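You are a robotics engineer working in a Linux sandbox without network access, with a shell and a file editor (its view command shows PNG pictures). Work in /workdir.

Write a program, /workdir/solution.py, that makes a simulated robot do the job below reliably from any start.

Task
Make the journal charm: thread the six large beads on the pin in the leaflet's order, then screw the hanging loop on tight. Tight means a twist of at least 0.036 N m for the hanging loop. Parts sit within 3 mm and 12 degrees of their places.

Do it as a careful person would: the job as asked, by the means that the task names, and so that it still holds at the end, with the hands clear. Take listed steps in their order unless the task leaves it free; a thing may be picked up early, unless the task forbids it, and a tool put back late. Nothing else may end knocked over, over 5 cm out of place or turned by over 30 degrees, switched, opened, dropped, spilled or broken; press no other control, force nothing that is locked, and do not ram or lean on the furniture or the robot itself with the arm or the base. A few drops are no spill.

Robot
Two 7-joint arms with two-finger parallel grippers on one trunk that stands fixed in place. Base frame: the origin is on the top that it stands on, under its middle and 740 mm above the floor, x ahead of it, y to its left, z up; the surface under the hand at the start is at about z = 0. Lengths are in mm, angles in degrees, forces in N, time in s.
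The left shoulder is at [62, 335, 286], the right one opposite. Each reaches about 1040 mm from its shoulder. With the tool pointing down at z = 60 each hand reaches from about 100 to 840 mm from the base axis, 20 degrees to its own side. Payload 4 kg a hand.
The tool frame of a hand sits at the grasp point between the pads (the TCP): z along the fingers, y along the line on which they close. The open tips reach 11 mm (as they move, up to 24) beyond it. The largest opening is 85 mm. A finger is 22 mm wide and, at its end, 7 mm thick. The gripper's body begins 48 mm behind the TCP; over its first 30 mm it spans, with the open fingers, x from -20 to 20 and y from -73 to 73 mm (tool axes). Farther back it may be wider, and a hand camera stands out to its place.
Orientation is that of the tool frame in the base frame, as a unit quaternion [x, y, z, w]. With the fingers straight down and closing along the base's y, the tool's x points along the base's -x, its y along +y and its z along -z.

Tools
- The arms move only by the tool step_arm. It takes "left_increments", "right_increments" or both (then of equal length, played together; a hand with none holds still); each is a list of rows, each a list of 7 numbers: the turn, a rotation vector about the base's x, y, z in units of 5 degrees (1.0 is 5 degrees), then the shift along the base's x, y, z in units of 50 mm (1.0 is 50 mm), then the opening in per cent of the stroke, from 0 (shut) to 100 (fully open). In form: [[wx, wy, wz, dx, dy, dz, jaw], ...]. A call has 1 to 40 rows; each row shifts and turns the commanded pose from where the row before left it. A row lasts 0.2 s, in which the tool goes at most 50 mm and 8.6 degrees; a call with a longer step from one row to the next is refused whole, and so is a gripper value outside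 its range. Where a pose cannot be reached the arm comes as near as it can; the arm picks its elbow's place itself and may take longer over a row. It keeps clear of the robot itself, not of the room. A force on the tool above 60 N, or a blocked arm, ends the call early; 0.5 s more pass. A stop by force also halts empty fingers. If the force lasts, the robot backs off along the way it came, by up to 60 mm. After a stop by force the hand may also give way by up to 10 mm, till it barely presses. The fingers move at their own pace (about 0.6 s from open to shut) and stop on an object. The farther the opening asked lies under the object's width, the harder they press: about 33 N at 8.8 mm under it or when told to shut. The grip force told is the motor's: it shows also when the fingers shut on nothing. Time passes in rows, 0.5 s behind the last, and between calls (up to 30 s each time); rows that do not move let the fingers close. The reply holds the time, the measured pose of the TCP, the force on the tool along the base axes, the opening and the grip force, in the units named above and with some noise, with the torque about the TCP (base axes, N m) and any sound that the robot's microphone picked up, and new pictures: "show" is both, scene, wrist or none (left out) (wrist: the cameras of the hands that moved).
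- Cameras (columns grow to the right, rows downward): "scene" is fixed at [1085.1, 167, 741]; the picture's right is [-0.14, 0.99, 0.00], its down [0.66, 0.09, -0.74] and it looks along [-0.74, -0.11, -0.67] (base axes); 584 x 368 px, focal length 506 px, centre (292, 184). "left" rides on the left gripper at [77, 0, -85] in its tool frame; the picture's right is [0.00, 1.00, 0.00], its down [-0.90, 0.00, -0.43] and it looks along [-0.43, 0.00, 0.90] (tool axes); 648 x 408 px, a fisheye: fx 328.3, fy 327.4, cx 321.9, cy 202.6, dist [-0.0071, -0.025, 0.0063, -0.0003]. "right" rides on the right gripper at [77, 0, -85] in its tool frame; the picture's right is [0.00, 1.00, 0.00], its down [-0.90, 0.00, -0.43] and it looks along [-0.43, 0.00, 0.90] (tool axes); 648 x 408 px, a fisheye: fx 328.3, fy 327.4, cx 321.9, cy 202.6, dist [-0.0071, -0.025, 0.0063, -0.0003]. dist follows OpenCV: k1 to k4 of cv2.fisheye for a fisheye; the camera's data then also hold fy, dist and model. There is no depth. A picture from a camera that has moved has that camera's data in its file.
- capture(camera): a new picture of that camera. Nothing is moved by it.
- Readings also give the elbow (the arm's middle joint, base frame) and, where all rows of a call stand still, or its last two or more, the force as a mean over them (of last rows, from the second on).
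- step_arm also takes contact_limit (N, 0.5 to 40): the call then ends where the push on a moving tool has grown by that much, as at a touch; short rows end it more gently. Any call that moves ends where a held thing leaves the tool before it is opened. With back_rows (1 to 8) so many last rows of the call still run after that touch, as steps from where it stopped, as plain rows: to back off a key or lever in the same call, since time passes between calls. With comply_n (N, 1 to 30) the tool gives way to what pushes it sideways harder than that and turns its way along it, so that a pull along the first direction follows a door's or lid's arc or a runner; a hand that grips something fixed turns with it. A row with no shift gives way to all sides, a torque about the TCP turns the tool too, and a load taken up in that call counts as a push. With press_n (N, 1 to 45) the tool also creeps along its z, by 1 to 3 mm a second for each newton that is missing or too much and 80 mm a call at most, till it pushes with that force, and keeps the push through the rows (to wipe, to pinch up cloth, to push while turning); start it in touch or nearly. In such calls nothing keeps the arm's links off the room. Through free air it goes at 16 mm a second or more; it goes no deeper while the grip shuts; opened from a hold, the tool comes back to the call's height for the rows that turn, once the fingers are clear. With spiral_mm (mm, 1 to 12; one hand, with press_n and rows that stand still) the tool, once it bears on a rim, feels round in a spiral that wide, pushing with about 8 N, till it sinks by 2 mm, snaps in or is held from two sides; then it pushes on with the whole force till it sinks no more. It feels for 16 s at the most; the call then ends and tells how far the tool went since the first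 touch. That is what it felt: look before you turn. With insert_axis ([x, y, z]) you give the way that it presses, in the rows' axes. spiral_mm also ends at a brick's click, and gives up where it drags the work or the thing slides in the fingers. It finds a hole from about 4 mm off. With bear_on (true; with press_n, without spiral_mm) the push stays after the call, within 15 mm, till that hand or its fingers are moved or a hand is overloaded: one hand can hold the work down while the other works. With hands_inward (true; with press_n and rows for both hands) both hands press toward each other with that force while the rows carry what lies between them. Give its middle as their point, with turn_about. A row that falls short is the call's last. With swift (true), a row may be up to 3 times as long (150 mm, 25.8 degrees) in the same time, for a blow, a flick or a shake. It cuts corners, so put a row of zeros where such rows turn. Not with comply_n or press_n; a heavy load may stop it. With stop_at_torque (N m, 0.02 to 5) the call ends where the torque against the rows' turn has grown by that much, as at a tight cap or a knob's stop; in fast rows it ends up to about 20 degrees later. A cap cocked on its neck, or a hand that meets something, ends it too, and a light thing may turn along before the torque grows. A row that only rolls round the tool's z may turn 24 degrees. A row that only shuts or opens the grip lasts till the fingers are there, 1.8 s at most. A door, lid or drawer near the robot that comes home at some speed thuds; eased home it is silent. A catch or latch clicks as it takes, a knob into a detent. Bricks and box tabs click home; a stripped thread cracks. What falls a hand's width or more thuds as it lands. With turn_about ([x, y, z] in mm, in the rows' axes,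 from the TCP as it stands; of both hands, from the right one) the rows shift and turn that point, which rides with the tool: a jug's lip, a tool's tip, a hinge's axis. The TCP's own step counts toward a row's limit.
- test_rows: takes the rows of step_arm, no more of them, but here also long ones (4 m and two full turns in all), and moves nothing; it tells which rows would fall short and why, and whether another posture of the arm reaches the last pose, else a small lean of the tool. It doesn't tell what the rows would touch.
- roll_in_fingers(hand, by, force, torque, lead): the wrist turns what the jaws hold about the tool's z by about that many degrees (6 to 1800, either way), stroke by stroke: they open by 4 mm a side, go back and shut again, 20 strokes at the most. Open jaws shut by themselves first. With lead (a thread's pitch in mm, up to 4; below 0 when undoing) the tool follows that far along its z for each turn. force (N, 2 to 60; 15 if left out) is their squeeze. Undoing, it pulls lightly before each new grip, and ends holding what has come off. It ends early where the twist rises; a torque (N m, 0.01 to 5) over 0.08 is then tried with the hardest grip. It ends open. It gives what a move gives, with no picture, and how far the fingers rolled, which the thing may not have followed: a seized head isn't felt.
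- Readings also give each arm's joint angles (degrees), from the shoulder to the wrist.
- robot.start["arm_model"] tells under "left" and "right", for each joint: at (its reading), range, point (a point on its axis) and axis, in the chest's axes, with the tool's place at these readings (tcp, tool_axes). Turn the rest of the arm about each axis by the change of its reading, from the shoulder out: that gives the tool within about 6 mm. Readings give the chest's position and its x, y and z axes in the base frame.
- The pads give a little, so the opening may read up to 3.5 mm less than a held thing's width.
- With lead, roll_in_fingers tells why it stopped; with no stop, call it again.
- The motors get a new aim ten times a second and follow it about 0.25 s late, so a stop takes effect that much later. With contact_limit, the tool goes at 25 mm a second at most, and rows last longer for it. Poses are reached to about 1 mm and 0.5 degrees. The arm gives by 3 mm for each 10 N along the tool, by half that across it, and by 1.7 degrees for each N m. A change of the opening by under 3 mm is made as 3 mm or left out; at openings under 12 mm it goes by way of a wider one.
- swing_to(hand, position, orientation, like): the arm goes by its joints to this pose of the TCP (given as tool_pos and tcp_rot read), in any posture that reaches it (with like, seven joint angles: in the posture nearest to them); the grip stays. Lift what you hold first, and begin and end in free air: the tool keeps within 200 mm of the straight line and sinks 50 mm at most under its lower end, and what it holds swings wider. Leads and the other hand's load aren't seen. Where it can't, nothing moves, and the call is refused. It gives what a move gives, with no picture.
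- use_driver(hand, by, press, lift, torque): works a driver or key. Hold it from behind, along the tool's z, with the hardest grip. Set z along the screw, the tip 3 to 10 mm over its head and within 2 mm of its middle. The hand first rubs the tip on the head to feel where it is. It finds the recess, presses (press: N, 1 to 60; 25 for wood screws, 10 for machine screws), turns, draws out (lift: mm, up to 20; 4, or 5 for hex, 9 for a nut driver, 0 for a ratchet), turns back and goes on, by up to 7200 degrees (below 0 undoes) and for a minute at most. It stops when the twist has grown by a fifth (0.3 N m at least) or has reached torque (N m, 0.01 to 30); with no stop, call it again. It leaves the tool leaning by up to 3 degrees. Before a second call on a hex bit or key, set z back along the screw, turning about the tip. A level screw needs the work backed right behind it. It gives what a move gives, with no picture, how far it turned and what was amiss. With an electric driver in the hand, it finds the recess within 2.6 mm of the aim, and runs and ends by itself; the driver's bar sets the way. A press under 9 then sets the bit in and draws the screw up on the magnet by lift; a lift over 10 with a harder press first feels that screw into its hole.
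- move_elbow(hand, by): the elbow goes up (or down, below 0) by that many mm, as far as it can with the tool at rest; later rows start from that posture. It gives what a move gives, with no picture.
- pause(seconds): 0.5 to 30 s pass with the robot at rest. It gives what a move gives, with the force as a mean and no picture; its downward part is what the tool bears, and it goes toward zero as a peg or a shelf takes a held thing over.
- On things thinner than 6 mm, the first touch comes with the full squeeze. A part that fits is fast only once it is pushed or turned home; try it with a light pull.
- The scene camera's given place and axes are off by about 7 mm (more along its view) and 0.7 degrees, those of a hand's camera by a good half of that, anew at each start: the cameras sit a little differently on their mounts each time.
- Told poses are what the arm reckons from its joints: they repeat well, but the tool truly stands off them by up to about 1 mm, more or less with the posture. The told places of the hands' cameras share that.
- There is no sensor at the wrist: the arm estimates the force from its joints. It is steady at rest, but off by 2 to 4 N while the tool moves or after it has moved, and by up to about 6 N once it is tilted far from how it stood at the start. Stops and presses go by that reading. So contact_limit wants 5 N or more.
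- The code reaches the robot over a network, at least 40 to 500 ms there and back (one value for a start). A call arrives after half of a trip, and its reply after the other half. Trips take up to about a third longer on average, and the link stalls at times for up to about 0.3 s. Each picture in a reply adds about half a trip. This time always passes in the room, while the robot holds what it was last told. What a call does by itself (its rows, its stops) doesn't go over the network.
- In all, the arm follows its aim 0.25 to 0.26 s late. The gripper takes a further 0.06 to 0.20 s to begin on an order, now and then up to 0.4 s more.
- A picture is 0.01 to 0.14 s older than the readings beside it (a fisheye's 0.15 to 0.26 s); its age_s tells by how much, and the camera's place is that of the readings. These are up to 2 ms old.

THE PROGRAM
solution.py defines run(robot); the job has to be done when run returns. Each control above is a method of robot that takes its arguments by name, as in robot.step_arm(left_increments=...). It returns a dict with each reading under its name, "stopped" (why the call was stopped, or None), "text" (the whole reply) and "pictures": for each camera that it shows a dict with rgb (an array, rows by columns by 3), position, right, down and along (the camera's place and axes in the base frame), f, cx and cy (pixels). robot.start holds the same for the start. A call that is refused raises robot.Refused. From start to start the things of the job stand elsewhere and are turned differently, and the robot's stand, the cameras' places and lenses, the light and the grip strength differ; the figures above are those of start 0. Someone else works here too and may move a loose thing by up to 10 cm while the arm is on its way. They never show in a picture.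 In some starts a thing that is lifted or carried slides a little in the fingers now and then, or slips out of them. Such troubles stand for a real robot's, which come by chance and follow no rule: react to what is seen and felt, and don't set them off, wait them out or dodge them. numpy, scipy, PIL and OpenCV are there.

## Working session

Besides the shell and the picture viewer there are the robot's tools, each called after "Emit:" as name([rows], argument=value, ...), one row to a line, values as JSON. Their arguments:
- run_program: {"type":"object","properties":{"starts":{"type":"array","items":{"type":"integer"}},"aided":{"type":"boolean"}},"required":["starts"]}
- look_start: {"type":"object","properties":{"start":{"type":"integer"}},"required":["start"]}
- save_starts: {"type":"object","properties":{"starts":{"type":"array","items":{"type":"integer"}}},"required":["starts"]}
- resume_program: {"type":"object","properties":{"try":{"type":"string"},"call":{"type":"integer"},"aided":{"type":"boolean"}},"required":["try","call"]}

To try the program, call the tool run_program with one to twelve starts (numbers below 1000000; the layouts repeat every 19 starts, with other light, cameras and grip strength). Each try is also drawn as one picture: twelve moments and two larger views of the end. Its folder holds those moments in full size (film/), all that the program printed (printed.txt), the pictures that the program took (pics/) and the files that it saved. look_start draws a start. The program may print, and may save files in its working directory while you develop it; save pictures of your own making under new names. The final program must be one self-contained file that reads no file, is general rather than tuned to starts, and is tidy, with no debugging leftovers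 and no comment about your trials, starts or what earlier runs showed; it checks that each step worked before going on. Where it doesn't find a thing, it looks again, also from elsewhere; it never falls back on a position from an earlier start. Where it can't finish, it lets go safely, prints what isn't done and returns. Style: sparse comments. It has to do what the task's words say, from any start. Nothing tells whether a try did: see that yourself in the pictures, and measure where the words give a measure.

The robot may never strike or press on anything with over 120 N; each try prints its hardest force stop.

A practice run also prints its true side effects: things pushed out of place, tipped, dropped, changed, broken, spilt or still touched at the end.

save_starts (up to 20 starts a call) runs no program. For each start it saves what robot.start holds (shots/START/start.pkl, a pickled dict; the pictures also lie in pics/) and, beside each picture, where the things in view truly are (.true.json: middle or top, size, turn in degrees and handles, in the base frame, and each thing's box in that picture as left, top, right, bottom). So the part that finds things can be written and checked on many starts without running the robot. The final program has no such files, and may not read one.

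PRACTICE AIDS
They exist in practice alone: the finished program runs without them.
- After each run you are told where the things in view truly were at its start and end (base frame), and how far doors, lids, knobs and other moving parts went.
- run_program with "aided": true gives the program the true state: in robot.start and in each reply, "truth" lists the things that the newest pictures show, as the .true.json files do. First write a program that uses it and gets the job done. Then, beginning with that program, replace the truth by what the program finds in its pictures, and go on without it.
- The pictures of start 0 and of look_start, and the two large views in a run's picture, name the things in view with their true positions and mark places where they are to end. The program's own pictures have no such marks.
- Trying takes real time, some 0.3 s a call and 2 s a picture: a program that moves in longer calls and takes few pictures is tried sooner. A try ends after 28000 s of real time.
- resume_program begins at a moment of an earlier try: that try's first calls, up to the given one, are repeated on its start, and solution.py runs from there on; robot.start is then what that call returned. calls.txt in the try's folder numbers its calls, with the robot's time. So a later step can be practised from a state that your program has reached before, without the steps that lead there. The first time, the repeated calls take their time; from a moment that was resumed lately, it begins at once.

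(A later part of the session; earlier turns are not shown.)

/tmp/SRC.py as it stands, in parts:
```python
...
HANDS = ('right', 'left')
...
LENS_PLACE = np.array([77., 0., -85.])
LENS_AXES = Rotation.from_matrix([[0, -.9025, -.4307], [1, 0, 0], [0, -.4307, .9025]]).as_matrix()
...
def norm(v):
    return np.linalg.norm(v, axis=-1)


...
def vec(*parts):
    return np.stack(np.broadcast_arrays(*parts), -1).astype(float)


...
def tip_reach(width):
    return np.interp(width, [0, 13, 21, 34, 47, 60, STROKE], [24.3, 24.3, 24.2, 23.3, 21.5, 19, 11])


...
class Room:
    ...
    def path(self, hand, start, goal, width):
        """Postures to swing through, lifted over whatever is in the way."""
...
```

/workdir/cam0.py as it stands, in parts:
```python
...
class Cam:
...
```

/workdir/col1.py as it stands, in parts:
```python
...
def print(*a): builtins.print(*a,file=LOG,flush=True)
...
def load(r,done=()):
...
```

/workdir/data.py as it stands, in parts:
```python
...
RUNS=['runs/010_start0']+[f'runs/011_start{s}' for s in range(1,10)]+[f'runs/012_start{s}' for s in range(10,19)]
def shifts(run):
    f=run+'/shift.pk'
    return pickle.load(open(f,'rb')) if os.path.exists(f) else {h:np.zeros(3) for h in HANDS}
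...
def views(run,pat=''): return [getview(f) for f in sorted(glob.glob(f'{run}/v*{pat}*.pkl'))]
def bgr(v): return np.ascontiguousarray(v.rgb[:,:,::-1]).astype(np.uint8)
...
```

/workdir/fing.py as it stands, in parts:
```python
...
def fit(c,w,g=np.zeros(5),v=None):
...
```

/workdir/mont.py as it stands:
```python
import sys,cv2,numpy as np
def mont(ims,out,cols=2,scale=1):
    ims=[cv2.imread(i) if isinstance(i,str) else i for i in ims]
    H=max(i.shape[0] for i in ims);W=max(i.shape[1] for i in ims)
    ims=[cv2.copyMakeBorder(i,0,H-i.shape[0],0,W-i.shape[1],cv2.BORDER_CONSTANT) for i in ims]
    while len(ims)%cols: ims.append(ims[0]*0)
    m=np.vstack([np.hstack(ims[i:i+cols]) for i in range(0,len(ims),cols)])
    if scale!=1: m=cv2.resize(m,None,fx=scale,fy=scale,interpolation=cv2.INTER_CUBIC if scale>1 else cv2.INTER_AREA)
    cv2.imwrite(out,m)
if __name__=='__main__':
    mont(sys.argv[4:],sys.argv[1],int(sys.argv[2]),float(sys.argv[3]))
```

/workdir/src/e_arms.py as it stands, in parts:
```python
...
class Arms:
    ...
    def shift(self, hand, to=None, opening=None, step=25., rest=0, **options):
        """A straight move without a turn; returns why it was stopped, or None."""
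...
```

```bash
cd /workdir && cat src/c_cam.py src/e_arms.py col1.py data.py
```

```text
# ---------------------------------------------------------------- pictures

def sample(image, pixels):
    flat = np.asarray(pixels, np.float32).reshape(-1, 2)
    count = len(flat)
    flat = np.vstack([flat, np.zeros((-count % 512, 2), np.float32)]).reshape(-1, 512, 2)
    values = cv2.remap(image, flat[..., 0], flat[..., 1], cv2.INTER_LINEAR, borderMode=cv2.BORDER_REPLICATE)
    return values.reshape((-1,) + image.shape[2:])[:count].reshape(np.shape(pixels)[:-1] + image.shape[2:])


def blur(image, sigma):
    return cv2.GaussianBlur(image, (0, 0), sigma)


class View:
    """A hand camera's picture, with the pose of the tool that carried it."""

    def __init__(self, picture, tool, width, lens_shift):
        self.rgb = np.asarray(picture['rgb'], np.float32)
        self.axes = Rotation.from_matrix(np.column_stack([picture[k] for k in ('right', 'down', 'along')])).as_matrix()
        self.tool, self.tool_axes, self.width = tool, self.axes @ LENS_AXES.T, width
        self.lens_shift = lens_shift
        self.focal = np.array([picture['f'], picture.get('fy', picture['f'])])
        self.middle = np.array([picture['cx'], picture['cy']])
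        self.bend = np.r_[picture['dist'][::-1], 1]

    @property
    def lens(self):
        return self.to_base(LENS_PLACE + self.lens_shift)

    def to_base(self, points):
        return self.tool + points @ self.tool_axes.T

    def to_tool(self, points):
        return (points - self.tool) @ self.tool_axes

    def project(self, points):
        v = (points - self.lens) @ self.axes
        off = norm(v[..., :2]) + 1e-9
        angle = np.minimum(np.arctan2(off, v[..., 2]), 1.4)
        return v[..., :2] * (angle * np.polyval(self.bend, angle ** 2) / off)[..., None] * self.focal + self.middle

    def ray(self, pixels):
        m = (pixels - self.middle) / self.focal
        angle = off = norm(m) + 1e-9
        for _ in range(8):
            angle = off / np.polyval(self.bend, angle ** 2)
        return np.concatenate([m * (np.sin(angle) / off)[..., None], np.cos(angle)[..., None]], -1) @ self.axes.T

    def at_height(self, pixels, z):
        ray = self.ray(pixels)
        return self.lens + ray * (z - self.lens[2]) / ray[..., 2:]


# ---------------------------------------------------------------- motion

PARK = np.array([0, -20, 0, 80, 0, 110, 90.])


class Arms:
    def __init__(self, robot, room):
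        self.robot, self.room = robot, room
        self.state = {}
        self.note(robot.start)
        self.aim = {hand: self.pose(hand) for hand in HANDS}
        self.opening = {hand: min(self.width(hand), STROKE) for hand in HANDS}
        self.lens_shift = {hand: np.zeros(3) for hand in HANDS}

    def note(self, reply):
        self.state.update(reply)
        self.room.joints = {hand: np.array(self.state[hand + '_joint angles'], float) for hand in HANDS}
        return reply

    def pose(self, hand):
        return (np.array(self.state[hand + '_tool_pos'], float),
                Rotation.from_quat(self.state[hand + '_tcp_rot']).as_matrix())

    def width(self, hand):
        return self.state[hand + '_gripper_width']

    def shift(self, hand, to=None, opening=None, step=25., rest=0, **options):
        """A straight move without a turn; returns why it was stopped, or None."""
        start, R = self.aim[hand]
        to = start if to is None else np.asarray(to, float)
        if opening is not None:
            self.opening[hand] = float(np.clip(opening, 0, STROKE))
        jaw = min(100., 100 * self.opening[hand] / STROKE)
        count = min(int(np.ceil(norm(to - start) / step)), 40 - rest)
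        rows = [[0, 0, 0, *map(float, (to - start) / count / 50), jaw] for _ in range(count)]
        rows += [[0, 0, 0, 0, 0, 0, jaw]] * max(rest, 1 - count)
        reply = self.note(self.robot.step_arm(**{hand + '_increments': rows}, **options))
        self.aim[hand] = (self.pose(hand)[0] if reply['stopped'] else to, R)
        return reply['stopped']

    def look(self, hand, to=None, opening=None):
        stopped = self.shift(hand, to, opening, rest=2, show='wrist')
        if stopped:
            raise Trouble(stopped)
        picture = (self.state.get('pictures') or {}).get(hand) or self.robot.capture(camera=hand)['pictures'][hand]
        return View(picture, self.pose(hand)[0], self.width(hand), self.lens_shift[hand])

    def rise(self, hand, height):
        place = self.aim[hand][0]
        if place[2] < height:
            self.shift(hand, np.r_[place[:2], height])

    def travel(self, hand, goal):
        """Swing to a posture, around whatever is known to be in the way."""
        if abs(goal - self.room.joints[hand]).max() < .05:
            return
        for q in self.room.path(hand, self.room.joints[hand], goal, self.width(hand)):
            _, _, p, R = forward(hand, q)
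            try:
                reply = self.note(self.robot.swing_to(hand=hand, position=p.tolist(), like=q.tolist(),
                                                      orientation=Rotation.from_matrix(R).as_quat().tolist()))
            except self.robot.Refused as refusal:
                raise Trouble(str(refusal))
            self.aim[hand] = (p, R)
            if reply['stopped'] or norm(self.pose(hand)[0] - p) > 8:
                self.aim[hand] = self.pose(hand)
                raise Trouble(reply['stopped'] or 'the %s arm fell short' % hand)

    def park(self, hand):
        if abs(self.room.joints[hand] - PARK).max() > 3:
            self.travel(hand, PARK)

    def take_turn(self, hand):
        self.park(HANDS[hand == HANDS[0]])


import pickle
np.set_printoptions(precision=1,suppress=True,linewidth=170)
TRUTH={}
LOG=open('log.txt','w')
import builtins
def print(*a): builtins.print(*a,file=LOG,flush=True)
class DArms(Arms):
    n=0; tag=''
    def note(s,r):
        for t in r.get('truth') or []:
            TRUTH[t['name']+(str(round(t['centre'][0]/150))+str(round(t['centre'][1]/150)) if 'cork' in t['name'] else '')]=t
        if r.get('stopped'): print('  STOP',r['time'],r['stopped'][:160])
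        return super().note(r)
    def look(s,hand,to=None,opening=None,tag=''):
        v=super().look(hand,to,opening)
        pickle.dump(dict(P=s.state['pictures'][hand],tool=v.tool,width=v.width,hand=hand,truth=dict(TRUTH),now=s.state.get('truth'),tag=tag,q=s.room.joints[hand]),open(f'v{s.n:03d}_{tag}.pkl','wb')); s.n+=1
        return v
def load(r,done=()):
    r.coasters=[]; r.clutter=[]
    for t in TRUTH.values():
        c=np.array(t['centre']); n=t['name']
        if n=='leaflet':
            f=t['yaw']-90; r.leaflet=Leaflet(np.r_[c[:2],0]+96.5*heading(f),f)
        elif n=='charm pin': r.pin=c[:2]
        elif 'cork' in n: r.coasters.append(c[:2])
        elif 'small' in n: r.clutter.append(c)
        else:
            for k in BEADS+[LOOP]:
                if k.name in n and k not in done:
                    tl=np.radians(t['tilt']); ax=np.cos(tl)*UP+np.sin(tl)*heading(t['yaw']-90); r.things[k]=Thing(k,c-5.5*ax*(k is LOOP),ax,6. if t['foot_top_z'][0]>3 else 0.)
def brass(v,X):
    c=np.log(sample(v.rgb,v.project(X))+8); return (c[...,1]-c[...,2]).mean()
def run(robot):
    room=Room(); A=DArms(robot,room)
    for h in HANDS: A.rise(h,400)
    for h in HANDS: A.park(h)
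    for h,ys in(('right',(-110,-60,-20)),('left',(170,150,130))):
        A.take_turn(h)
        for x,y,yaw in zip((300,330,580),ys,(0,180,180)):
            R=attitude(yaw,25); p=np.array([x,y,450.])-R@LENS_PLACE
            A.travel(h,inverse(h,p,R,False)); A.look(h,tag='survey')
    load(room); A.park('left')
    L=room.leaflet
    h,q=room.viewpoint(L.face_point(np.array(0.),np.array(160.)),(430,480),85,yaws=L.facing+180+np.array([0,10,-10,20,-20]),pitches=(-25,-15))
    A.take_turn(h); A.travel(h,q); A.look(h,tag='leaflet'); last=h
    for k in BEADS+[LOOP]:
      for attempt in range(3):
        try:
            name=k.name.split()[0]
            load(room,room.stack); th=room.things[k]
            J=room.joints; room.joints={h:PARK for h in HANDS}
            g=room.grips(th)
            if not g.hand: print(name,'no grip'); room.joints=J; break
            h=g.hand
            _,q=room.viewpoint(th.centre,(230,270),g.width,hands=(h,)); room.joints=J
            A.take_turn(h); A.shift(h,opening=g.width); A.travel(h,q); v=A.look(h,tag=name+'_wide')
            c0=th.centre; load(room,room.stack); th=room.things[k]
            if norm(th.centre-c0)>2: print('MOVED',name,c0,th.centre)
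            if k is LOOP and abs(th.axis[2])<.5:
                m=th.centre+5.5*th.axis; o=grid([5,6.5,8],[-2,0,2]); o=o[:,:1]*th.axis+o[:,1:]*np.cross(th.axis,UP)
                if brass(v,m+o)>brass(v,m-o): th=room.things[k]=Thing(k,m+5.5*th.axis,-th.axis,th.floor); print('flip')
            g=room.grips(th,hands=(h,))
            print(name,th.centre,th.axis,'cost %.1f'%g.cost,h,g.held,g.pitch,A.state['time'])
            if not g.hand: continue
            A.travel(h,inverse(h,g.place+45*UP,g.axes,g.flipped)); A.look(h,opening=g.width,tag=name+'_hover')
            fw=unit(g.axes[:,1]@turn(2,90)); fw=np.cross(g.axes[:,1],-UP); sd=g.axes[:,1]
            for a,b in((-55,0),(-35,35),(-35,-35),(0,45),(0,-45),(30,0)):
                t=g.place+45*UP+a*fw+b*sd
                if np.isfinite(room.rate(h,np.linspace(g.place+45*UP,t,4)[None],g.axes[None],g.width,6)[1][0]):
                    A.look(h,t,tag=name+'_side'); A.shift(h,g.place+45*UP); break
            A.shift(h,g.place+12*UP); A.shift(h,g.place,step=3,contact_limit=8)
            A.look(h,tag=name+'_pre'); print('  at',A.pose(h)[0]-g.place)
            A.shift(h,opening=2*k.radius-5,rest=2); A.look(h,tag=name+'_grip'); print('  width',A.width(h),A.state[h+'_grip_force'])
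            held=(th.centre-A.pose(h)[0])@g.axes*[1,0,1]
            A.shift(h,g.place+70*UP); del room.things[k]
            q,c=room.threading_poses(h,k,held,g.pitch); c=c+.02*norm((q-room.joints[h])*[1,1,1,1,1,1,.3]); q=q[c.argmin()]
            A.travel(h,q); A.look(h,tag=name+'_above'); p,R=A.aim[h]; print('  above',A.pose(h)[0]-p,q,room.joints[h],A.width(h))
            for b in(40,-40): A.look(h,p+b*R[:,1],tag=name+'_pin')
            tr=[t for t in TRUTH.values() if k.name in t['name'] and 'small' not in t['name']][0]
            A.shift(h,p); A.look(h,p-(HOVER-4)*UP,tag=name+'_near')
            tr=[t for t in TRUTH.values() if k.name in t['name'] and 'small' not in t['name']][0]; print('  near',A.pose(h)[0]-A.aim[h][0],tr['centre'],tr['tilt'])
            depth=4.5 if k is LOOP else 2*k.half+4
            for a,b in((0,0),(1.5,0),(-1.5,0),(0,1.5),(0,-1.5)):
                o=p+a*np.cross(R[:,1],-UP)+b*R[:,1]
                A.shift(h,o-(HOVER-3)*UP)
                st=A.shift(h,o-(HOVER+depth)*UP,step=1,contact_limit=6); got=p[2]-HOVER-A.pose(h)[0][2]; print('  in',a,b,got,A.state[h+'_force'])
                if got>2.2: break
                A.shift(h,o-(HOVER-3)*UP)
            if k is not LOOP:
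                d=np.arange(depth,PIN_TIP-room.stack_top()-1.5,2.); 
                if len(d):
                    qs=inverse(h,o-(HOVER+d)[:,None]*UP,R,q[5]<0); s,l=room.clearance(h,qs,2*k.radius+8,k); ok=(s>2)&(l>8)&(joint_room(qs)>3)
                    d=d[:len(d) if ok.all() else max(1,ok.argmin())][-1]; A.shift(h,o-(HOVER+d)*UP,step=4,contact_limit=8); print('  lowered',d,A.state[h+'_force'])
            A.shift(h,opening=2*k.radius+8,rest=2)
            if k is LOOP: room.capped=True
            else: room.stack.append(k)
            A.look(h,p+(20 if k is LOOP else 0)*UP,tag=name+'_done')
            tr=[t for t in TRUTH.values() if k.name in t['name'] and 'small' not in t['name']][0]; print('  done',tr['centre'],tr['tilt'])
            if norm(np.array(tr['centre'][:2])-room.pin)<3 and tr['centre'][2]>40: break
            if k is LOOP: room.capped=False
            else: room.stack.pop()
        except Trouble as e:
            print('TROUBLE',e); A.rise(h,120); A.shift(h,rest=5)
    if room.capped:
        yaws=np.arange(0,360,15.); R=attitude(yaws,0); p=np.r_[room.pin,148.5]
        q,c=room.rate(h,np.tile(p+np.array([[0,0,35],[0,0,0]]),(len(yaws),1,1)),R,22,.3,LOOP); c=c+.03*abs(q[:,6]); q=q[c.argmin()]
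        A.travel(h,q); A.look(h,opening=24,tag='cap_above'); R=A.aim[h][1]
        for b in(40,-40): A.look(h,p+35*UP+b*R[:,1],tag='cap_side')
        A.shift(h,p+35*UP); A.shift(h,p,step=3,contact_limit=8); A.look(h,tag='cap_pre')
        tot=0
        for i in range(9):
            o=A.note(robot.roll_in_fingers(hand=h,by=450,force=15,torque=.06,lead=.45)); tot+=o['fingers rolled']; print(o['fingers rolled'],o['stopped'],A.pose(h)[0],A.state[h+'_force'],A.width(h),TRUTH['hanging loop']['centre'],TRUTH['hanging loop']['yaw'])
            if o['stopped'] and o['fingers rolled']<30: break
            A.aim[h]=A.pose(h); A.opening[h]=A.width(h); A.shift(h,p-min(3,tot/800)*UP)
        A.aim[h]=A.pose(h); A.look(h,p+40*UP,opening=26,tag='cap_done'); A.park(h)
    print('time',A.state['time'])
import pickle,glob,os,time,sys
def load_src(parts='a_base b_room c_cam d_see'.split(),g=None):
    src=''.join(open(f'/workdir/src/{p}.py').read() for p in parts if os.path.exists(f'/workdir/src/{p}.py'))
    exec(compile(src,'SRC','exec'),g); open('/tmp/SRC.py','w').write(src)
load_src(g=globals())
from mont import mont
np.set_printoptions(precision=2,suppress=True,linewidth=190)
RUNS=['runs/010_start0']+[f'runs/011_start{s}' for s in range(1,10)]+[f'runs/012_start{s}' for s in range(10,19)]
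def shifts(run):
    f=run+'/shift.pk'
    return pickle.load(open(f,'rb')) if os.path.exists(f) else {h:np.zeros(3) for h in HANDS}
def getview(f):
    d=pickle.load(open(f,'rb')); v=View(d['P'],d['tool'],d['width'],shifts(os.path.dirname(f))[d['hand']]); v.hand=d['hand']; v.truth=d['truth']; v.tag=d['tag']; v.f=f; v.now=d['now']; v.q=d['q']; return v
def views(run,pat=''): return [getview(f) for f in sorted(glob.glob(f'{run}/v*{pat}*.pkl'))]
def bgr(v): return np.ascontiguousarray(v.rgb[:,:,::-1]).astype(np.uint8)
def tthing(v,k):
    t=v.truth.get(('large ' if k is not LOOP else '')+k.name); return t
def troom(T):
    r=Room(); r.joints={h:np.array([0,-20,0,80,0,110,90.]) for h in HANDS}
    for t in T.values():
        c=np.array(t['centre']); n=t['name']
        if n=='leaflet':
            f=t['yaw']-90; r.leaflet=Leaflet(np.r_[c[:2],0]+96.5*heading(f),f)
        elif n=='charm pin': r.pin=c[:2]
        elif 'cork' in n: r.coasters.append(c[:2])
        elif 'small' in n: r.clutter.append(c)
        else:
            for k in BEADS+[LOOP]:
                if k.name in n and c[2]<30:
                    tl=np.radians(t['tilt']); ax=np.cos(tl)*UP+np.sin(tl)*heading(t['yaw']-90); r.things[k]=Thing(k,c-5.5*ax*(k is LOOP),ax,6. if t['foot_top_z'][0]>3 else 0.)
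    return r
```

```bash
cd /workdir && cat tcal.py fing.py; ls runs; ls runs/010_start0 | head -120
```

```text
from data import *
import copy
def finger_outline(width):
    tip, half = tip_reach(width) - .25, width / 2 + .1
    points, outward = [], []
    for s in (-1, 1):
        edges = [([(x, s * half, tip) for x in np.linspace(-6, 6, 7)], (0, 0, 1)),
                 ([(-10.45, s * half, tip - z) for z in np.linspace(6, 32, 10)], (-1, 0, 0)),
                 ([(10.45, s * (half + y), tip - 2) for y in range(1, 6)], (0, 0, 1))]
        for edge, out in edges:
            points += edge
            outward += [out] * len(edge)
    return np.array(points), np.array(outward, float)
import fing
G=np.array([-.24,.09,1.3,.2,.2])
for run in RUNS:
    out={}
    for h in HANDS:
        V=[v for v in views(run,'survey')+views(run,'leaflet') if v.hand==h]
        r=[]
        for v in V:
            P=pickle.load(open(v.f,'rb'))['P']; x,res,ok,K,E,n=fing.fit(fing.Cam(P),v.width,G); r.append(np.r_[x,res[ok].std(),v.width])
        r=np.array(r); print(run[5:],h,np.median(r,0),r[:,:3].std(0), P['f'],P['cx'],P['cy'])
from cam0 import *
from scipy.optimize import least_squares
import glob,copy
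C0=np.column_stack([[0,1,0],[-.9025,0,-.4307],[-.4307,0,.9025]]); C0=Rot.from_matrix(C0).as_matrix(); P0=np.array([77,0,-85.])
def samp(im,u):
    u=np.asarray(u,np.float32); sh=u.shape[:-1]; u=u.reshape(-1,2); n=len(u); m=-n%256
    u=np.vstack([u,np.zeros((m,2),np.float32)]).reshape(-1,256,2)
    o=cv2.remap(im,u[...,0],u[...,1],cv2.INTER_LINEAR,borderMode=cv2.BORDER_REPLICATE)
    return o.reshape((-1,)+im.shape[2:])[:n].reshape(sh+im.shape[2:])
def tipz(w): return np.interp(w,[0,13,21,34,85.2],[24.3,24.2,24,23.2,11])
def outline(w,g):
    tip=tipz(w)+g[0]; X=[];N=[];K=[]
    for s in(-1,1):
        y=s*(w/2+g[1])
        for x in np.linspace(-6,6,7): X.append([x,y,tip]);N.append([0,0,1]);K.append(0)
        for z in np.linspace(-32,-6,10): X.append([-11+g[2],y,tip+z]);N.append([-1,0,0]);K.append(1)
        for d in(1,2,3,4,5): X.append([11+g[3],y+s*d,tip-2]);N.append([0,0,1]);K.append(2)
        for d in(.8,1.4): X.append([-11+g[2],y+s*d,tip-37.5+g[4]]);N.append([0,0,-1]);K.append(3)
    X=np.array(X);K=np.array(K)
    T=np.array([[1,0,0],[0,0,1],[0,1,0],[0,1,0]])[K]
    return X,np.array(N,float),T,K
def tcam(c,v):
    t=copy.copy(c); t.pos=P0+v[:3]; t.R=Rot.from_rotvec(v[3:],degrees=True).as_matrix()@C0; return t
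def normals(t,X,N,T):
    u=t.proj(X); d=t.proj(X+T*.1)-u; n=np.stack([d[:,1],-d[:,0]],1); n/=np.linalg.norm(n,axis=1,keepdims=True)
    n*=np.sign(((t.proj(X+N*.1)-u)*n).sum(1))[:,None]; return u,n
def fit(c,w,g=np.zeros(5),v=None):
    G=cv2.GaussianBlur(c.rgb.astype(np.float32).mean(2),(0,0),.7); L=np.log(cv2.GaussianBlur(G,(0,0),1.2)+10)
    X,N,T,K=outline(w,g)
    if v is None:
        t=tcam(c,np.zeros(6)); u,n=normals(t,X,N,T)
        D=np.stack(np.meshgrid(*[np.arange(-9,9.1,.75)]*3),-1).reshape(-1,3)
        U=t.proj(X[None]-D[:,None]); sc=np.clip(samp(L,U+2*n)-samp(L,U-2*n),-.5,.5).mean(1)
        v=np.r_[D[sc.argmax()],0,0,0]
    for rng in(3,2,2):
        u,n=normals(tcam(c,v),X,N,T); s=np.arange(-rng,rng+.01,.1)
        U=u[:,None]+s[:,None]*n[:,None]; d=samp(G,U+.7*n[:,None])-samp(G,U-.7*n[:,None])
        wt=np.maximum(d-.6*d.max(1,keepdims=True),0)+1e-9; e=(wt*s).sum(1)/wt.sum(1); ok=(d.max(1)>5)&(abs(e)<rng-.5)
        E=u+e[:,None]*n
        f=lambda v:np.r_[(((tcam(c,v).proj(X)-E)*n).sum(1)*ok)/.25,v[:3]/3,v[3:]/.1]
        v=least_squares(f,v,loss='soft_l1').x
    return v,f(v)[:len(X)]*.25,ok,K,E,n
if __name__=='__main__':
    for f in sorted(glob.glob('runs/004_start1/p*jaw*.pkl'))[1::2]:
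        P,l,t=pickle.load(open(f,'rb')); w=l['right_gripper_width']
        v,r,ok,K,E,n=fit(Cam(P),w); print(w,v,[np.round(np.median(r[ok&(K==k)]),2) for k in range(4)],r[ok].std().round(2),ok.mean().round(2))
    V=[]
    for s in range(19):
        d=pickle.load(open(f'shots/{s}/start.pkl','rb'))
        for h in('left','right'):
            v,r,ok,K,E,n=fit(Cam(d['pictures'][h]),d[h+'_gripper_width']); V.append(np.r_[v,[np.median(r[ok&(K==k)]) for k in range(4)],r[ok].std(),ok.mean()])
    V=np.array(V); print(V[:12]); print(np.nanmean(V,0)); print(np.nanstd(V,0))
002_start0
003_start1
004_start1
005_start1
006_start1
007_start1
008_start1
009_start1
009_start7
010_start0
011_start1
011_start2
011_start3
011_start4
011_start5
011_start6
011_start7
011_start8
011_start9
012_start10
012_start11
012_start12
012_start13
012_start14
012_start15
012_start16
012_start17
012_start18
calls.txt
film
film.png
pics
printed.txt
solution.py
v000_survey.pkl
v001_survey.pkl
v002_survey.pkl
v003_survey.pkl
v004_survey.pkl
v005_survey.pkl
v006_leaflet.pkl
v007_black_wide.pkl
v008_black_hover.pkl
v009_black_side.pkl
v010_black_pre.pkl
v011_black_grip.pkl
v012_black_above.pkl
v013_black_pin.pkl
v014_black_pin.pkl
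v015_black_near.pkl
v016_black_done.pkl
v017_teal_wide.pkl
v018_teal_hover.pkl
v019_teal_side.pkl
v020_teal_pre.pkl
v021_teal_grip.pkl
v022_teal_above.pkl
v023_teal_pin.pkl
v024_teal_pin.pkl
v025_teal_near.pkl
v026_teal_done.pkl
v027_cream_wide.pkl
v028_cream_hover.pkl
v029_cream_side.pkl
v030_cream_pre.pkl
v031_cream_grip.pkl
v032_cream_above.pkl
v033_cream_pin.pkl
v034_cream_pin.pkl
v035_cream_near.pkl
v036_cream_done.pkl
v037_red_wide.pkl
v038_red_hover.pkl
v039_red_side.pkl
v040_red_pre.pkl
v041_red_grip.pkl
v042_red_above.pkl
v043_red_pin.pkl
v044_red_pin.pkl
v045_red_near.pkl
v046_red_done.pkl
v047_blue_wide.pkl
v048_blue_hover.pkl
v049_blue_side.pkl
v050_blue_pre.pkl
v051_blue_grip.pkl
v052_blue_above.pkl
v053_blue_pin.pkl
v054_blue_pin.pkl
v055_blue_near.pkl
v056_blue_done.pkl
v057_yellow_wide.pkl
v058_yellow_hover.pkl
v059_yellow_side.pkl
v060_yellow_pre.pkl
v061_yellow_grip.pkl
v062_yellow_above.pkl
v063_yellow_pin.pkl
v064_yellow_pin.pkl
v065_yellow_near.pkl
v066_yellow_done.pkl
v067_hanging_wide.pkl
v068_hanging_hover.pkl
v069_hanging_side.pkl
v070_hanging_pre.pkl
v071_hanging_grip.pkl
v072_hanging_above.pkl
v073_hanging_pin.pkl
v074_hanging_pin.pkl
v075_hanging_near.pkl
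v076_hanging_done.pkl
v077_cap_above.pkl
v078_cap_side.pkl
v079_cap_side.pkl
v080_cap_pre.pkl
v081_cap_done.pkl
```

```bash
cd /workdir && cat mont.py; cat > v1.py <<'E'
from data import *
import mont as M
vs=views(RUNS[0],'survey')+views(RUNS[0],'leaflet')
ims=[bgr(v) for v in vs]
while len(ims)%3: ims.append(np.zeros_like(ims[0]))
cv2.imwrite('/tmp/a.png',np.vstack([np.hstack(ims[i:i+3]) for i in range(0,len(ims),3)]))
for t in vs[-1].truth.values(): print(t)
E
python v1.py
```

```text
import sys,cv2,numpy as np
def mont(ims,out,cols=2,scale=1):
    ims=[cv2.imread(i) if isinstance(i,str) else i for i in ims]
    H=max(i.shape[0] for i in ims);W=max(i.shape[1] for i in ims)
    ims=[cv2.copyMakeBorder(i,0,H-i.shape[0],0,W-i.shape[1],cv2.BORDER_CONSTANT) for i in ims]
    while len(ims)%cols: ims.append(ims[0]*0)
    m=np.vstack([np.hstack(ims[i:i+cols]) for i in range(0,len(ims),cols)])
    if scale!=1: m=cv2.resize(m,None,fx=scale,fy=scale,interpolation=cv2.INTER_CUBIC if scale>1 else cv2.INTER_AREA)
    cv2.imwrite(out,m)
if __name__=='__main__':
    mont(sys.argv[4:],sys.argv[1],int(sys.argv[2]),float(sys.argv[3]))
{'name': 'large black bead', 'centre': [470.0, 165.0, 5.0], 'size': [16.0, 16.0, 9.0], 'yaw': 42.0, 'tilt': 0, 'foot_top_z': [0.0, 9.0]}
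{'name': 'large teal bead', 'centre': [593.0, 248.0, 7.0], 'size': [17.0, 17.0, 14.0], 'yaw': -166.0, 'tilt': 0, 'foot_top_z': [0.0, 14.0]}
{'name': 'large cream bead', 'centre': [428.0, -99.0, 8.0], 'size': [19.0, 19.0, 16.0], 'yaw': 104.0, 'tilt': 0, 'foot_top_z': [0.0, 16.0]}
{'name': 'large red bead', 'centre': [559.0, -5.0, 8.0], 'size': [15.0, 15.0, 15.0], 'yaw': -151.0, 'tilt': 0, 'foot_top_z': [0.0, 15.0]}
{'name': 'large blue bead', 'centre': [383.0, 174.0, 12.0], 'size': [13.0, 13.0, 12.0], 'yaw': 34.0, 'tilt': 0, 'foot_top_z': [6.0, 18.0]}
{'name': 'large yellow bead', 'centre': [473.0, -46.0, 6.0], 'size': [15.0, 15.0, 12.0], 'yaw': -123.0, 'tilt': 0, 'foot_top_z': [0.0, 12.0]}
{'name': 'hanging loop', 'centre': [539.0, -65.0, 6.0], 'size': [12.0, 12.0, 23.0], 'yaw': 53.0, 'tilt': 90, 'foot_top_z': [-1.0, 13.0]}
{'name': 'leaflet', 'centre': [458.0, -335.0, 133.0], 'size': [420.0, 193.0, 265.0], 'yaw': -180.0, 'tilt': 0, 'foot_top_z': [0.0, 265.0]}
{'name': 'charm pin', 'centre': [500.0, 45.0, 67.0], 'size': [18.0, 10.0, 116.0], 'yaw': 180.0, 'tilt': 0, 'foot_top_z': [9.0, 125.0]}
{'name': 'small teal bead', 'centre': [396.0, 99.0, 11.0], 'size': [10.0, 10.0, 10.0], 'yaw': -146.0, 'tilt': 0, 'foot_top_z': [6.0, 16.0]}
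{'name': 'cork coaster', 'centre': [353.0, 101.0, 3.0], 'size': [173.0, 173.0, 6.0], 'yaw': -146.0, 'tilt': 0, 'foot_top_z': [0.0, 6.0]}
{'name': 'small red bead', 'centre': [625.0, 75.0, 11.0], 'size': [10.0, 10.0, 10.0], 'yaw': 180.0, 'tilt': 0, 'foot_top_z': [6.0, 16.0]}
{'name': 'cork coaster', 'centre': [665.0, 45.0, 3.0], 'size': [173.0, 173.0, 6.0], 'yaw': -180.0, 'tilt': 0, 'foot_top_z': [0.0, 6.0]}
```

View /tmp/a.png

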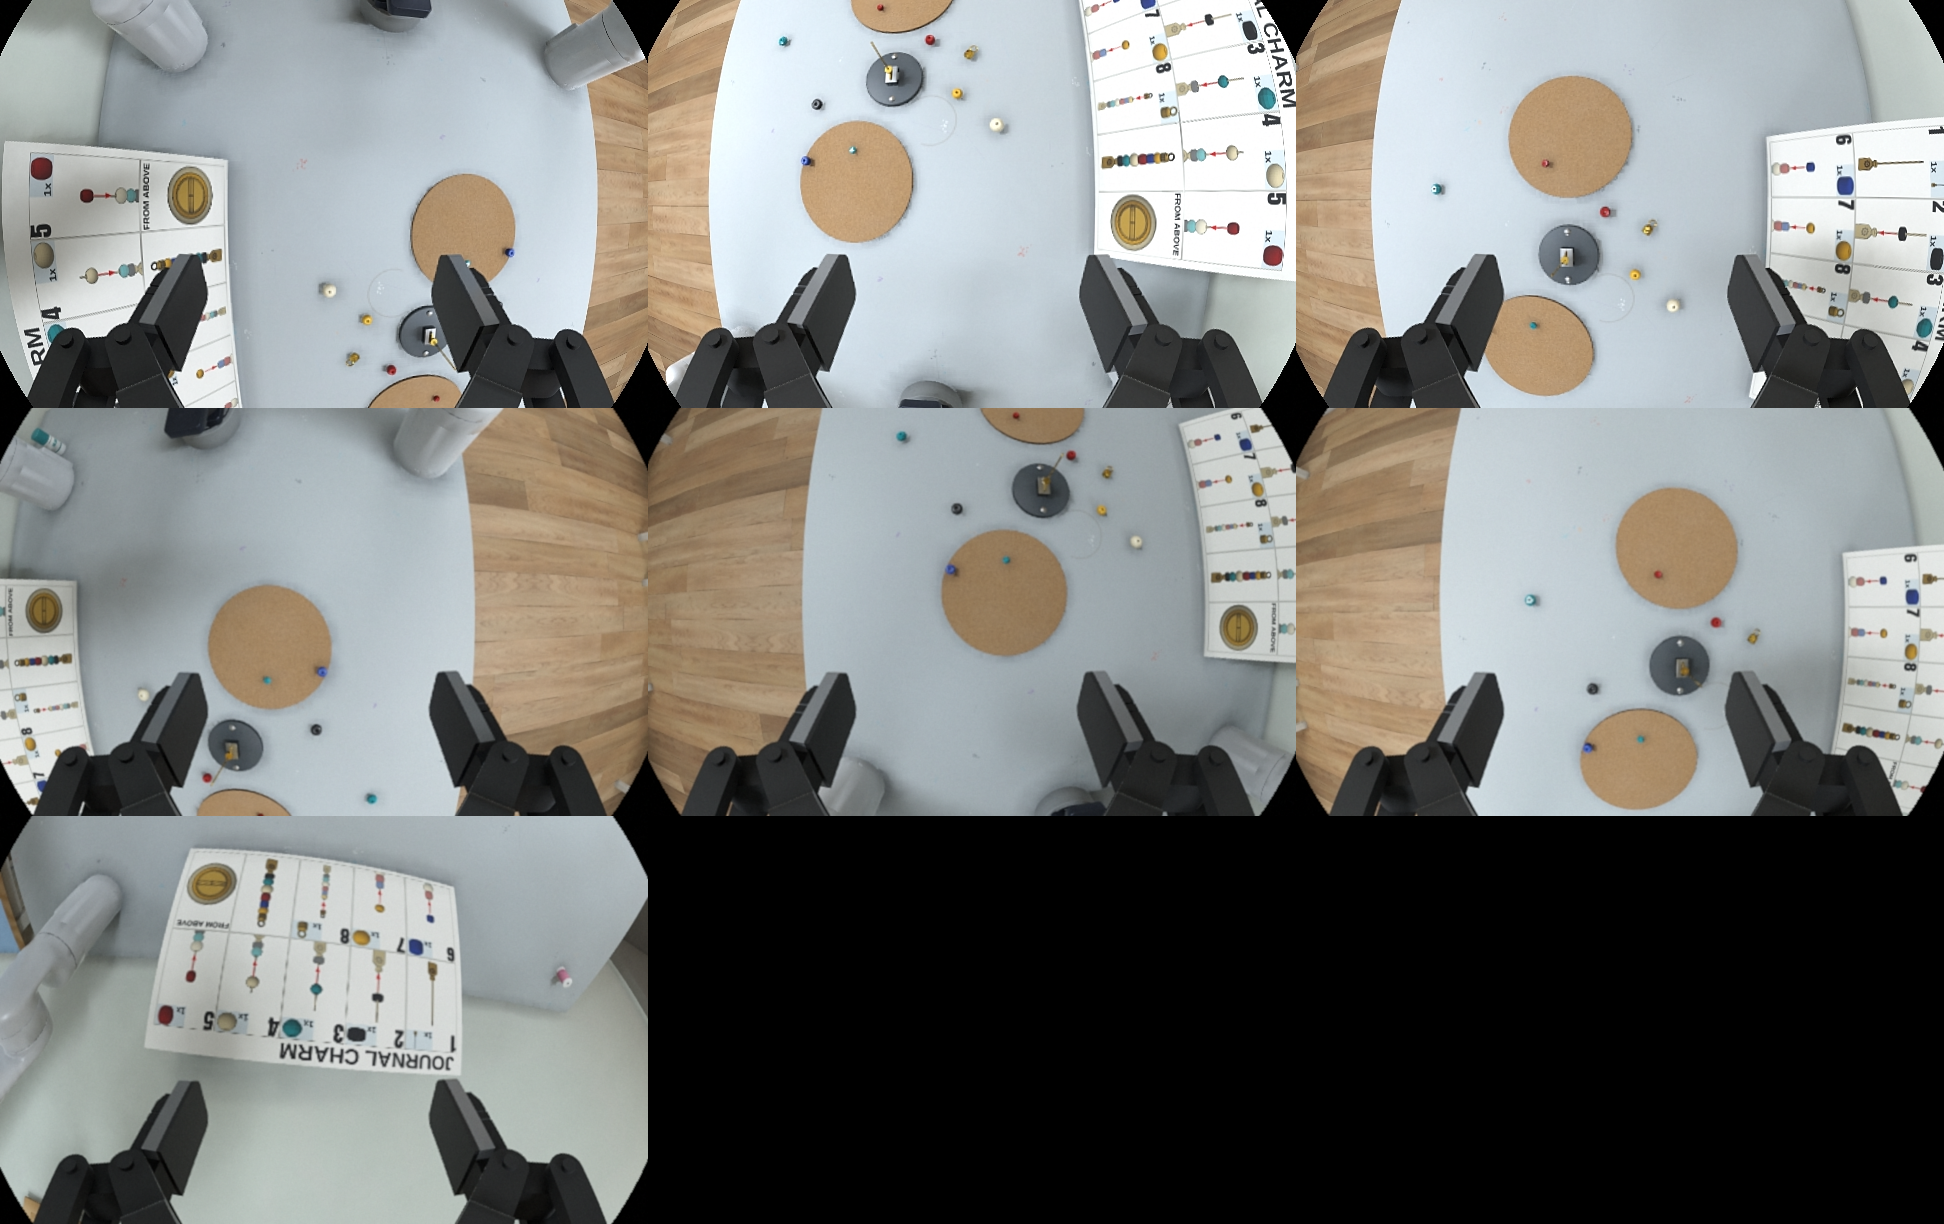

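```bash
cd /workdir && cat > v2.py <<'E'
from data import *
run=RUNS[int(sys.argv[1])]
ims=[]
for name in sys.argv[2:]:
    for v in views(run,name+'_'):
        im=bgr(v); cv2.putText(im,v.tag,(200,20),0,.6,(0,0,255),1); ims.append(im)
mont(ims,'/tmp/a.png',3,1)
E
python v2.py 0 cream
```

```text
(no output)
```

View /tmp/a.png

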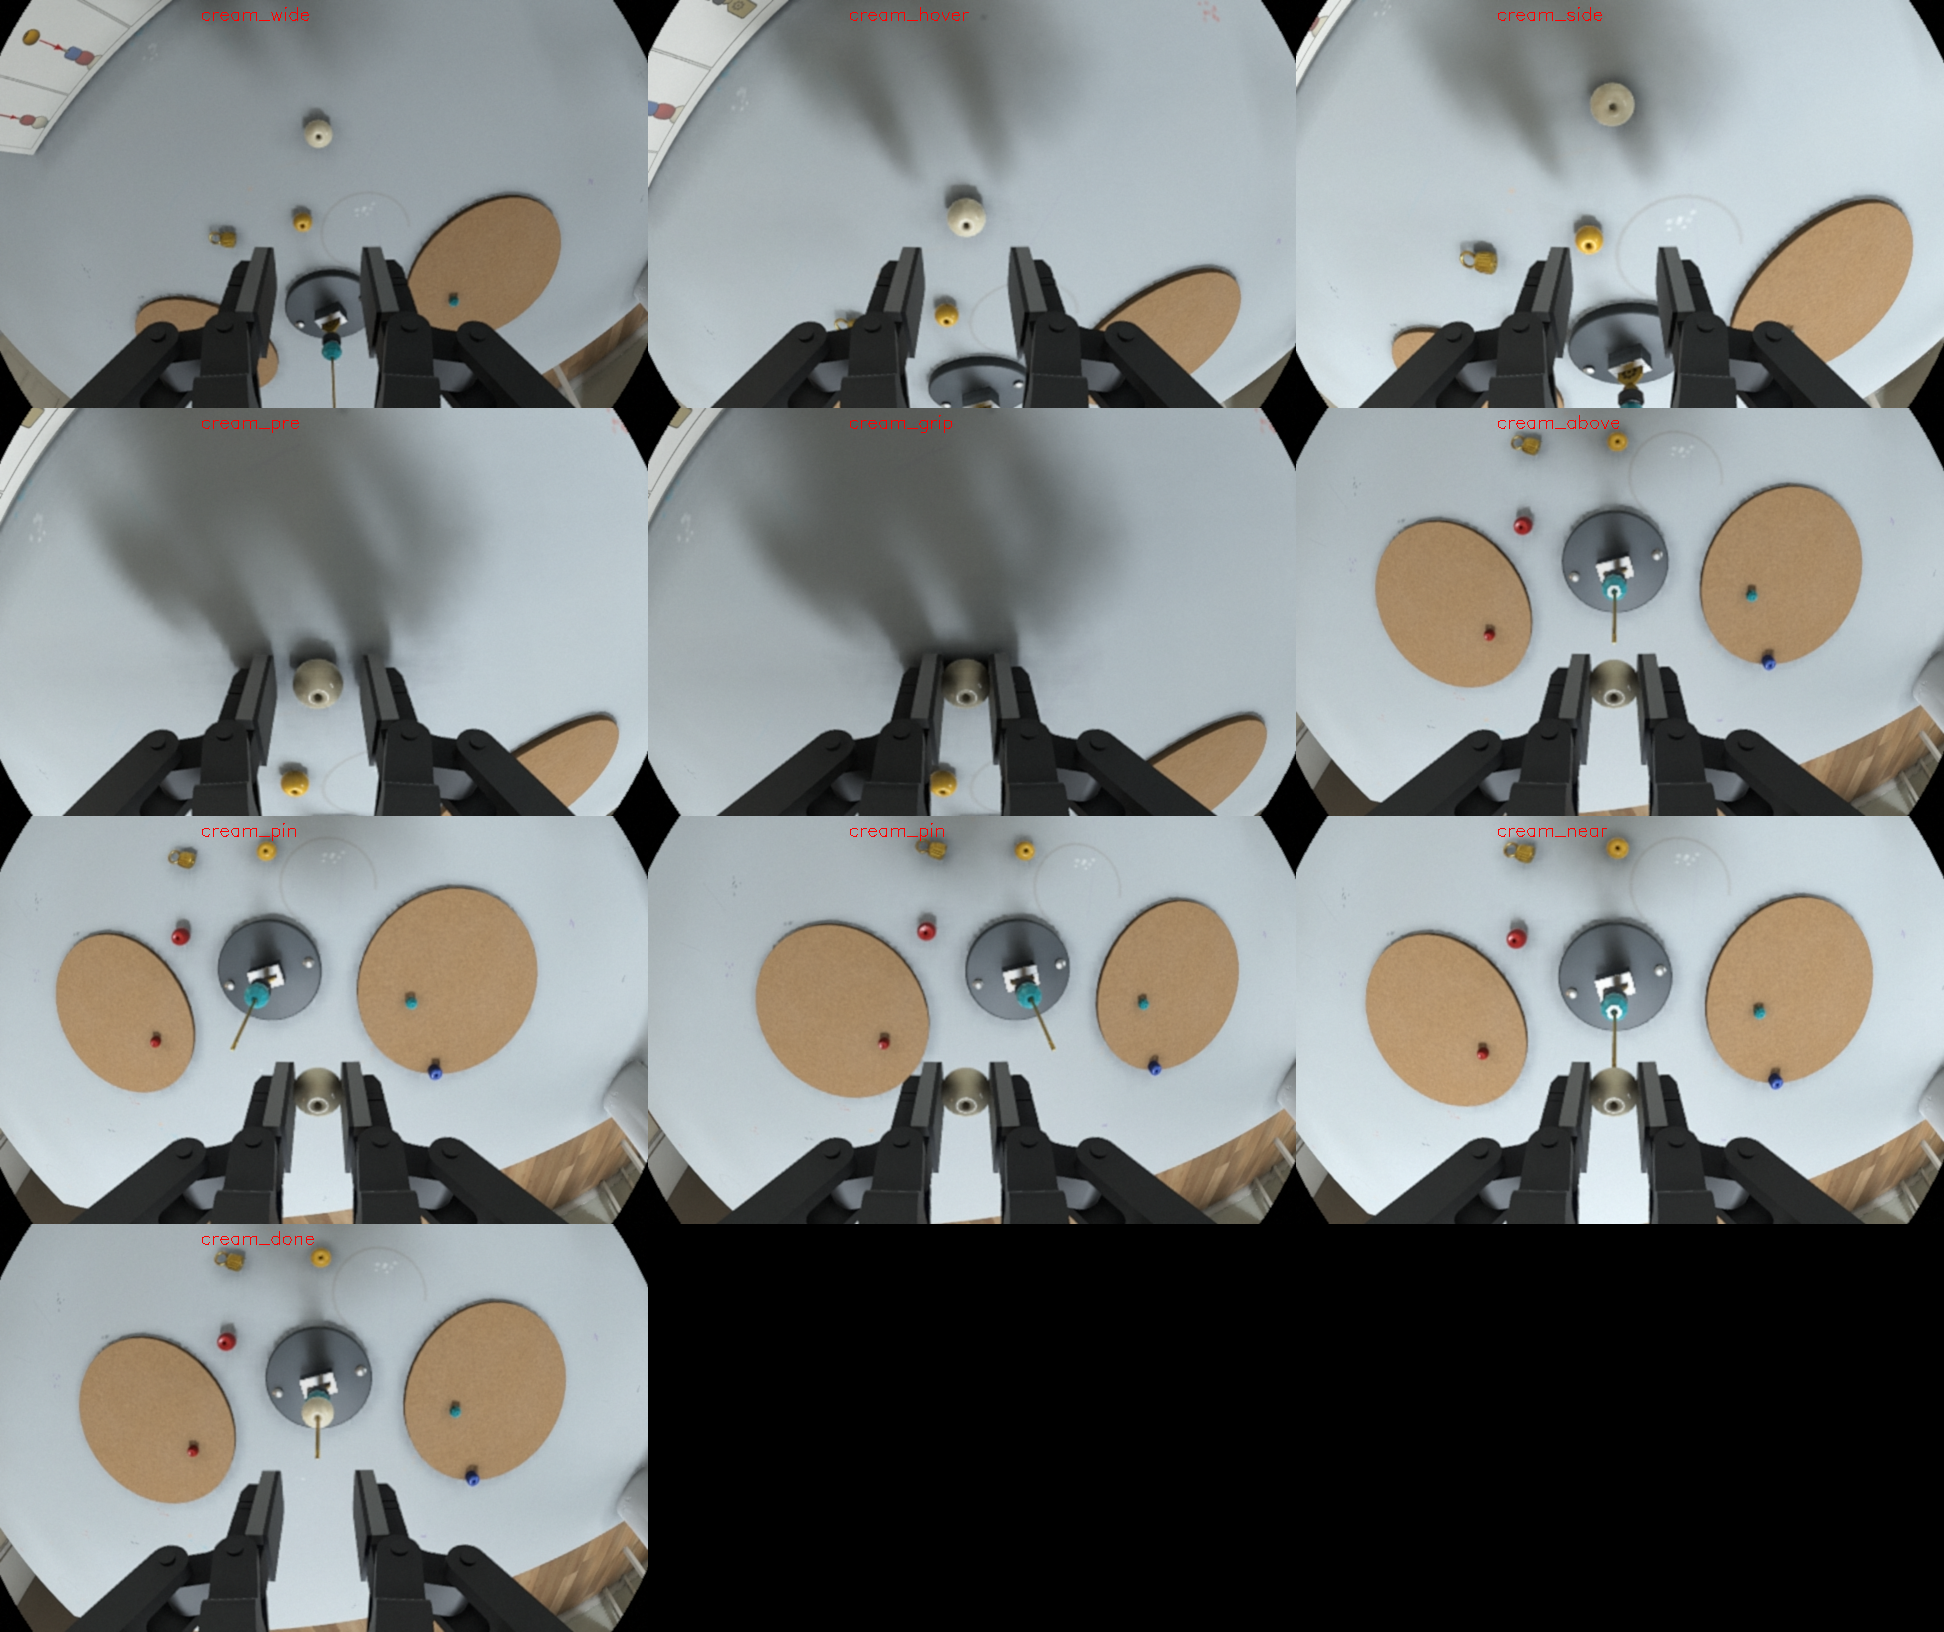

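```bash
cd /workdir && cat > src/c_cam.py <<'E'
# ---------------------------------------------------------------- pictures

def sample(image, pixels):
    flat = np.asarray(pixels, np.float32).reshape(-1, 2)
    count = len(flat)
    flat = np.vstack([flat, np.zeros((-count % 512, 2), np.float32)]).reshape(-1, 512, 2)
    values = cv2.remap(image, flat[..., 0], flat[..., 1], cv2.INTER_LINEAR, borderMode=cv2.BORDER_REPLICATE)
    return values.reshape((-1,) + image.shape[2:])[:count].reshape(np.shape(pixels)[:-1] + image.shape[2:])


def blur(image, sigma):
    return cv2.GaussianBlur(image, (0, 0), sigma)


@dataclass
class Camera:
    shift: np.ndarray = field(default_factory=lambda: np.zeros(3))    # of the lens from its told place
    white: np.ndarray = field(default_factory=lambda: np.ones(3))


class View:
    """A hand camera's picture, with the pose of the tool that carried it."""

    def __init__(self, picture, tool, width, camera):
        self.rgb = np.asarray(picture['rgb'], np.float32)
        self.axes = Rotation.from_matrix(np.column_stack([picture[k] for k in ('right', 'down', 'along')])).as_matrix()
        self.tool, self.tool_axes, self.width = tool, self.axes @ LENS_AXES.T, width
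        self.camera = camera
        self.focal = np.array([picture['f'], picture.get('fy', picture['f'])])
        self.middle = np.array([picture['cx'], picture['cy']])
        self.bend = np.r_[picture['dist'][::-1], 1]

    @property
    def lens(self):
        return self.to_base(LENS_PLACE + self.camera.shift)

    def to_base(self, points):
        return self.tool + points @ self.tool_axes.T

    def to_tool(self, points):
        return (points - self.tool) @ self.tool_axes

    def project(self, points):
        v = (points - self.lens) @ self.axes
        off = norm(v[..., :2]) + 1e-9
        angle = np.minimum(np.arctan2(off, v[..., 2]), 1.4)
        return v[..., :2] * (angle * np.polyval(self.bend, angle ** 2) / off)[..., None] * self.focal + self.middle

    def ray(self, pixels):
        m = (pixels - self.middle) / self.focal
        angle = off = norm(m) + 1e-9
        for _ in range(8):
            angle = off / np.polyval(self.bend, angle ** 2)
        return np.concatenate([m * (np.sin(angle) / off)[..., None], np.cos(angle)[..., None]], -1) @ self.axes.T

    def at_height(self, pixels, z):
        ray = self.ray(pixels)
        return self.lens + ray * (z - self.lens[2]) / ray[..., 2:]


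def finger_edges(width):
    """Points on the fingers' outline in the tool frame, and the same points moved outward."""
    tip, half = tip_reach(width) - .25, width / 2 + .1
    inner, outer = [], []
    for s in (-1, 1):
        for edge, out in ((vec(np.linspace(-6, 6, 7), s * half, tip), (0, -s, .3)),
                          (vec(-10.45, s * half, tip - np.linspace(6, 32, 10)), (-.3, -s, 0)),
                          (vec(10.45, s * (half + np.arange(1, 6)), tip - 2), (0, 0, 1))):
            inner.append(edge)
            outer.append(np.broadcast_to(np.gradient(edge, axis=0), edge.shape))
    return np.vstack(inner), np.vstack(outer)
E
cat > v3.py <<'E'
from data import *
import fing
v=views(RUNS[3],'survey')[2]
P=pickle.load(open(v.f,'rb'))['P']; x,res,ok,K,E,n=fing.fit(fing.Cam(P),v.width,np.array([-.24,.09,1.3,.2,.2]))
im=cv2.resize(bgr(v)[220:408,90:250],None,fx=6,fy=6,interpolation=cv2.INTER_CUBIC)
im=(255*(im/255.)**.6).astype(np.uint8)
for e,nn in zip(E,n):
    p=((e-[90,220]+.5)*6); cv2.line(im,tuple(p.astype(int)),tuple((p+nn*10).astype(int)),(0,0,255),1)
v=views(RUNS[3],'cream_hover')[0]
P=pickle.load(open(v.f,'rb'))['P']; x,res,ok,K,E,n=fing.fit(fing.Cam(P),v.width,np.array([-.24,.09,1.3,.2,.2]))
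im2=cv2.resize(bgr(v)[220:408,170:330],None,fx=6,fy=6,interpolation=cv2.INTER_CUBIC)
im2=(255*(im2/255.)**.6).astype(np.uint8)
for e,nn in zip(E,n):
    p=((e-[170,220]+.5)*6); cv2.line(im2,tuple(p.astype(int)),tuple((p+nn*10).astype(int)),(0,0,255),1)
mont([im,im2],'/tmp/a.png',2)
E
sed -i "s/shifts(os.path.dirname(f))\[d\['hand'\]\])/cams(os.path.dirname(f))[d['hand']])/" data.py
python - <<'E'
import re
s=open('/workdir/data.py').read()
s=s.replace('''def shifts(run):
    f=run+'/shift.pk'
    return pickle.load(open(f,'rb')) if os.path.exists(f) else {h:np.zeros(3) for h in HANDS}''','''def cams(run):
    f=run+'/cam.pk'
    return {h:Camera(*c) for h,c in pickle.load(open(f,'rb')).items()} if os.path.exists(f) else {h:Camera() for h in HANDS}''')
open('/workdir/data.py','w').write(s)
E
python v3.py
```

```text
(no output)
```

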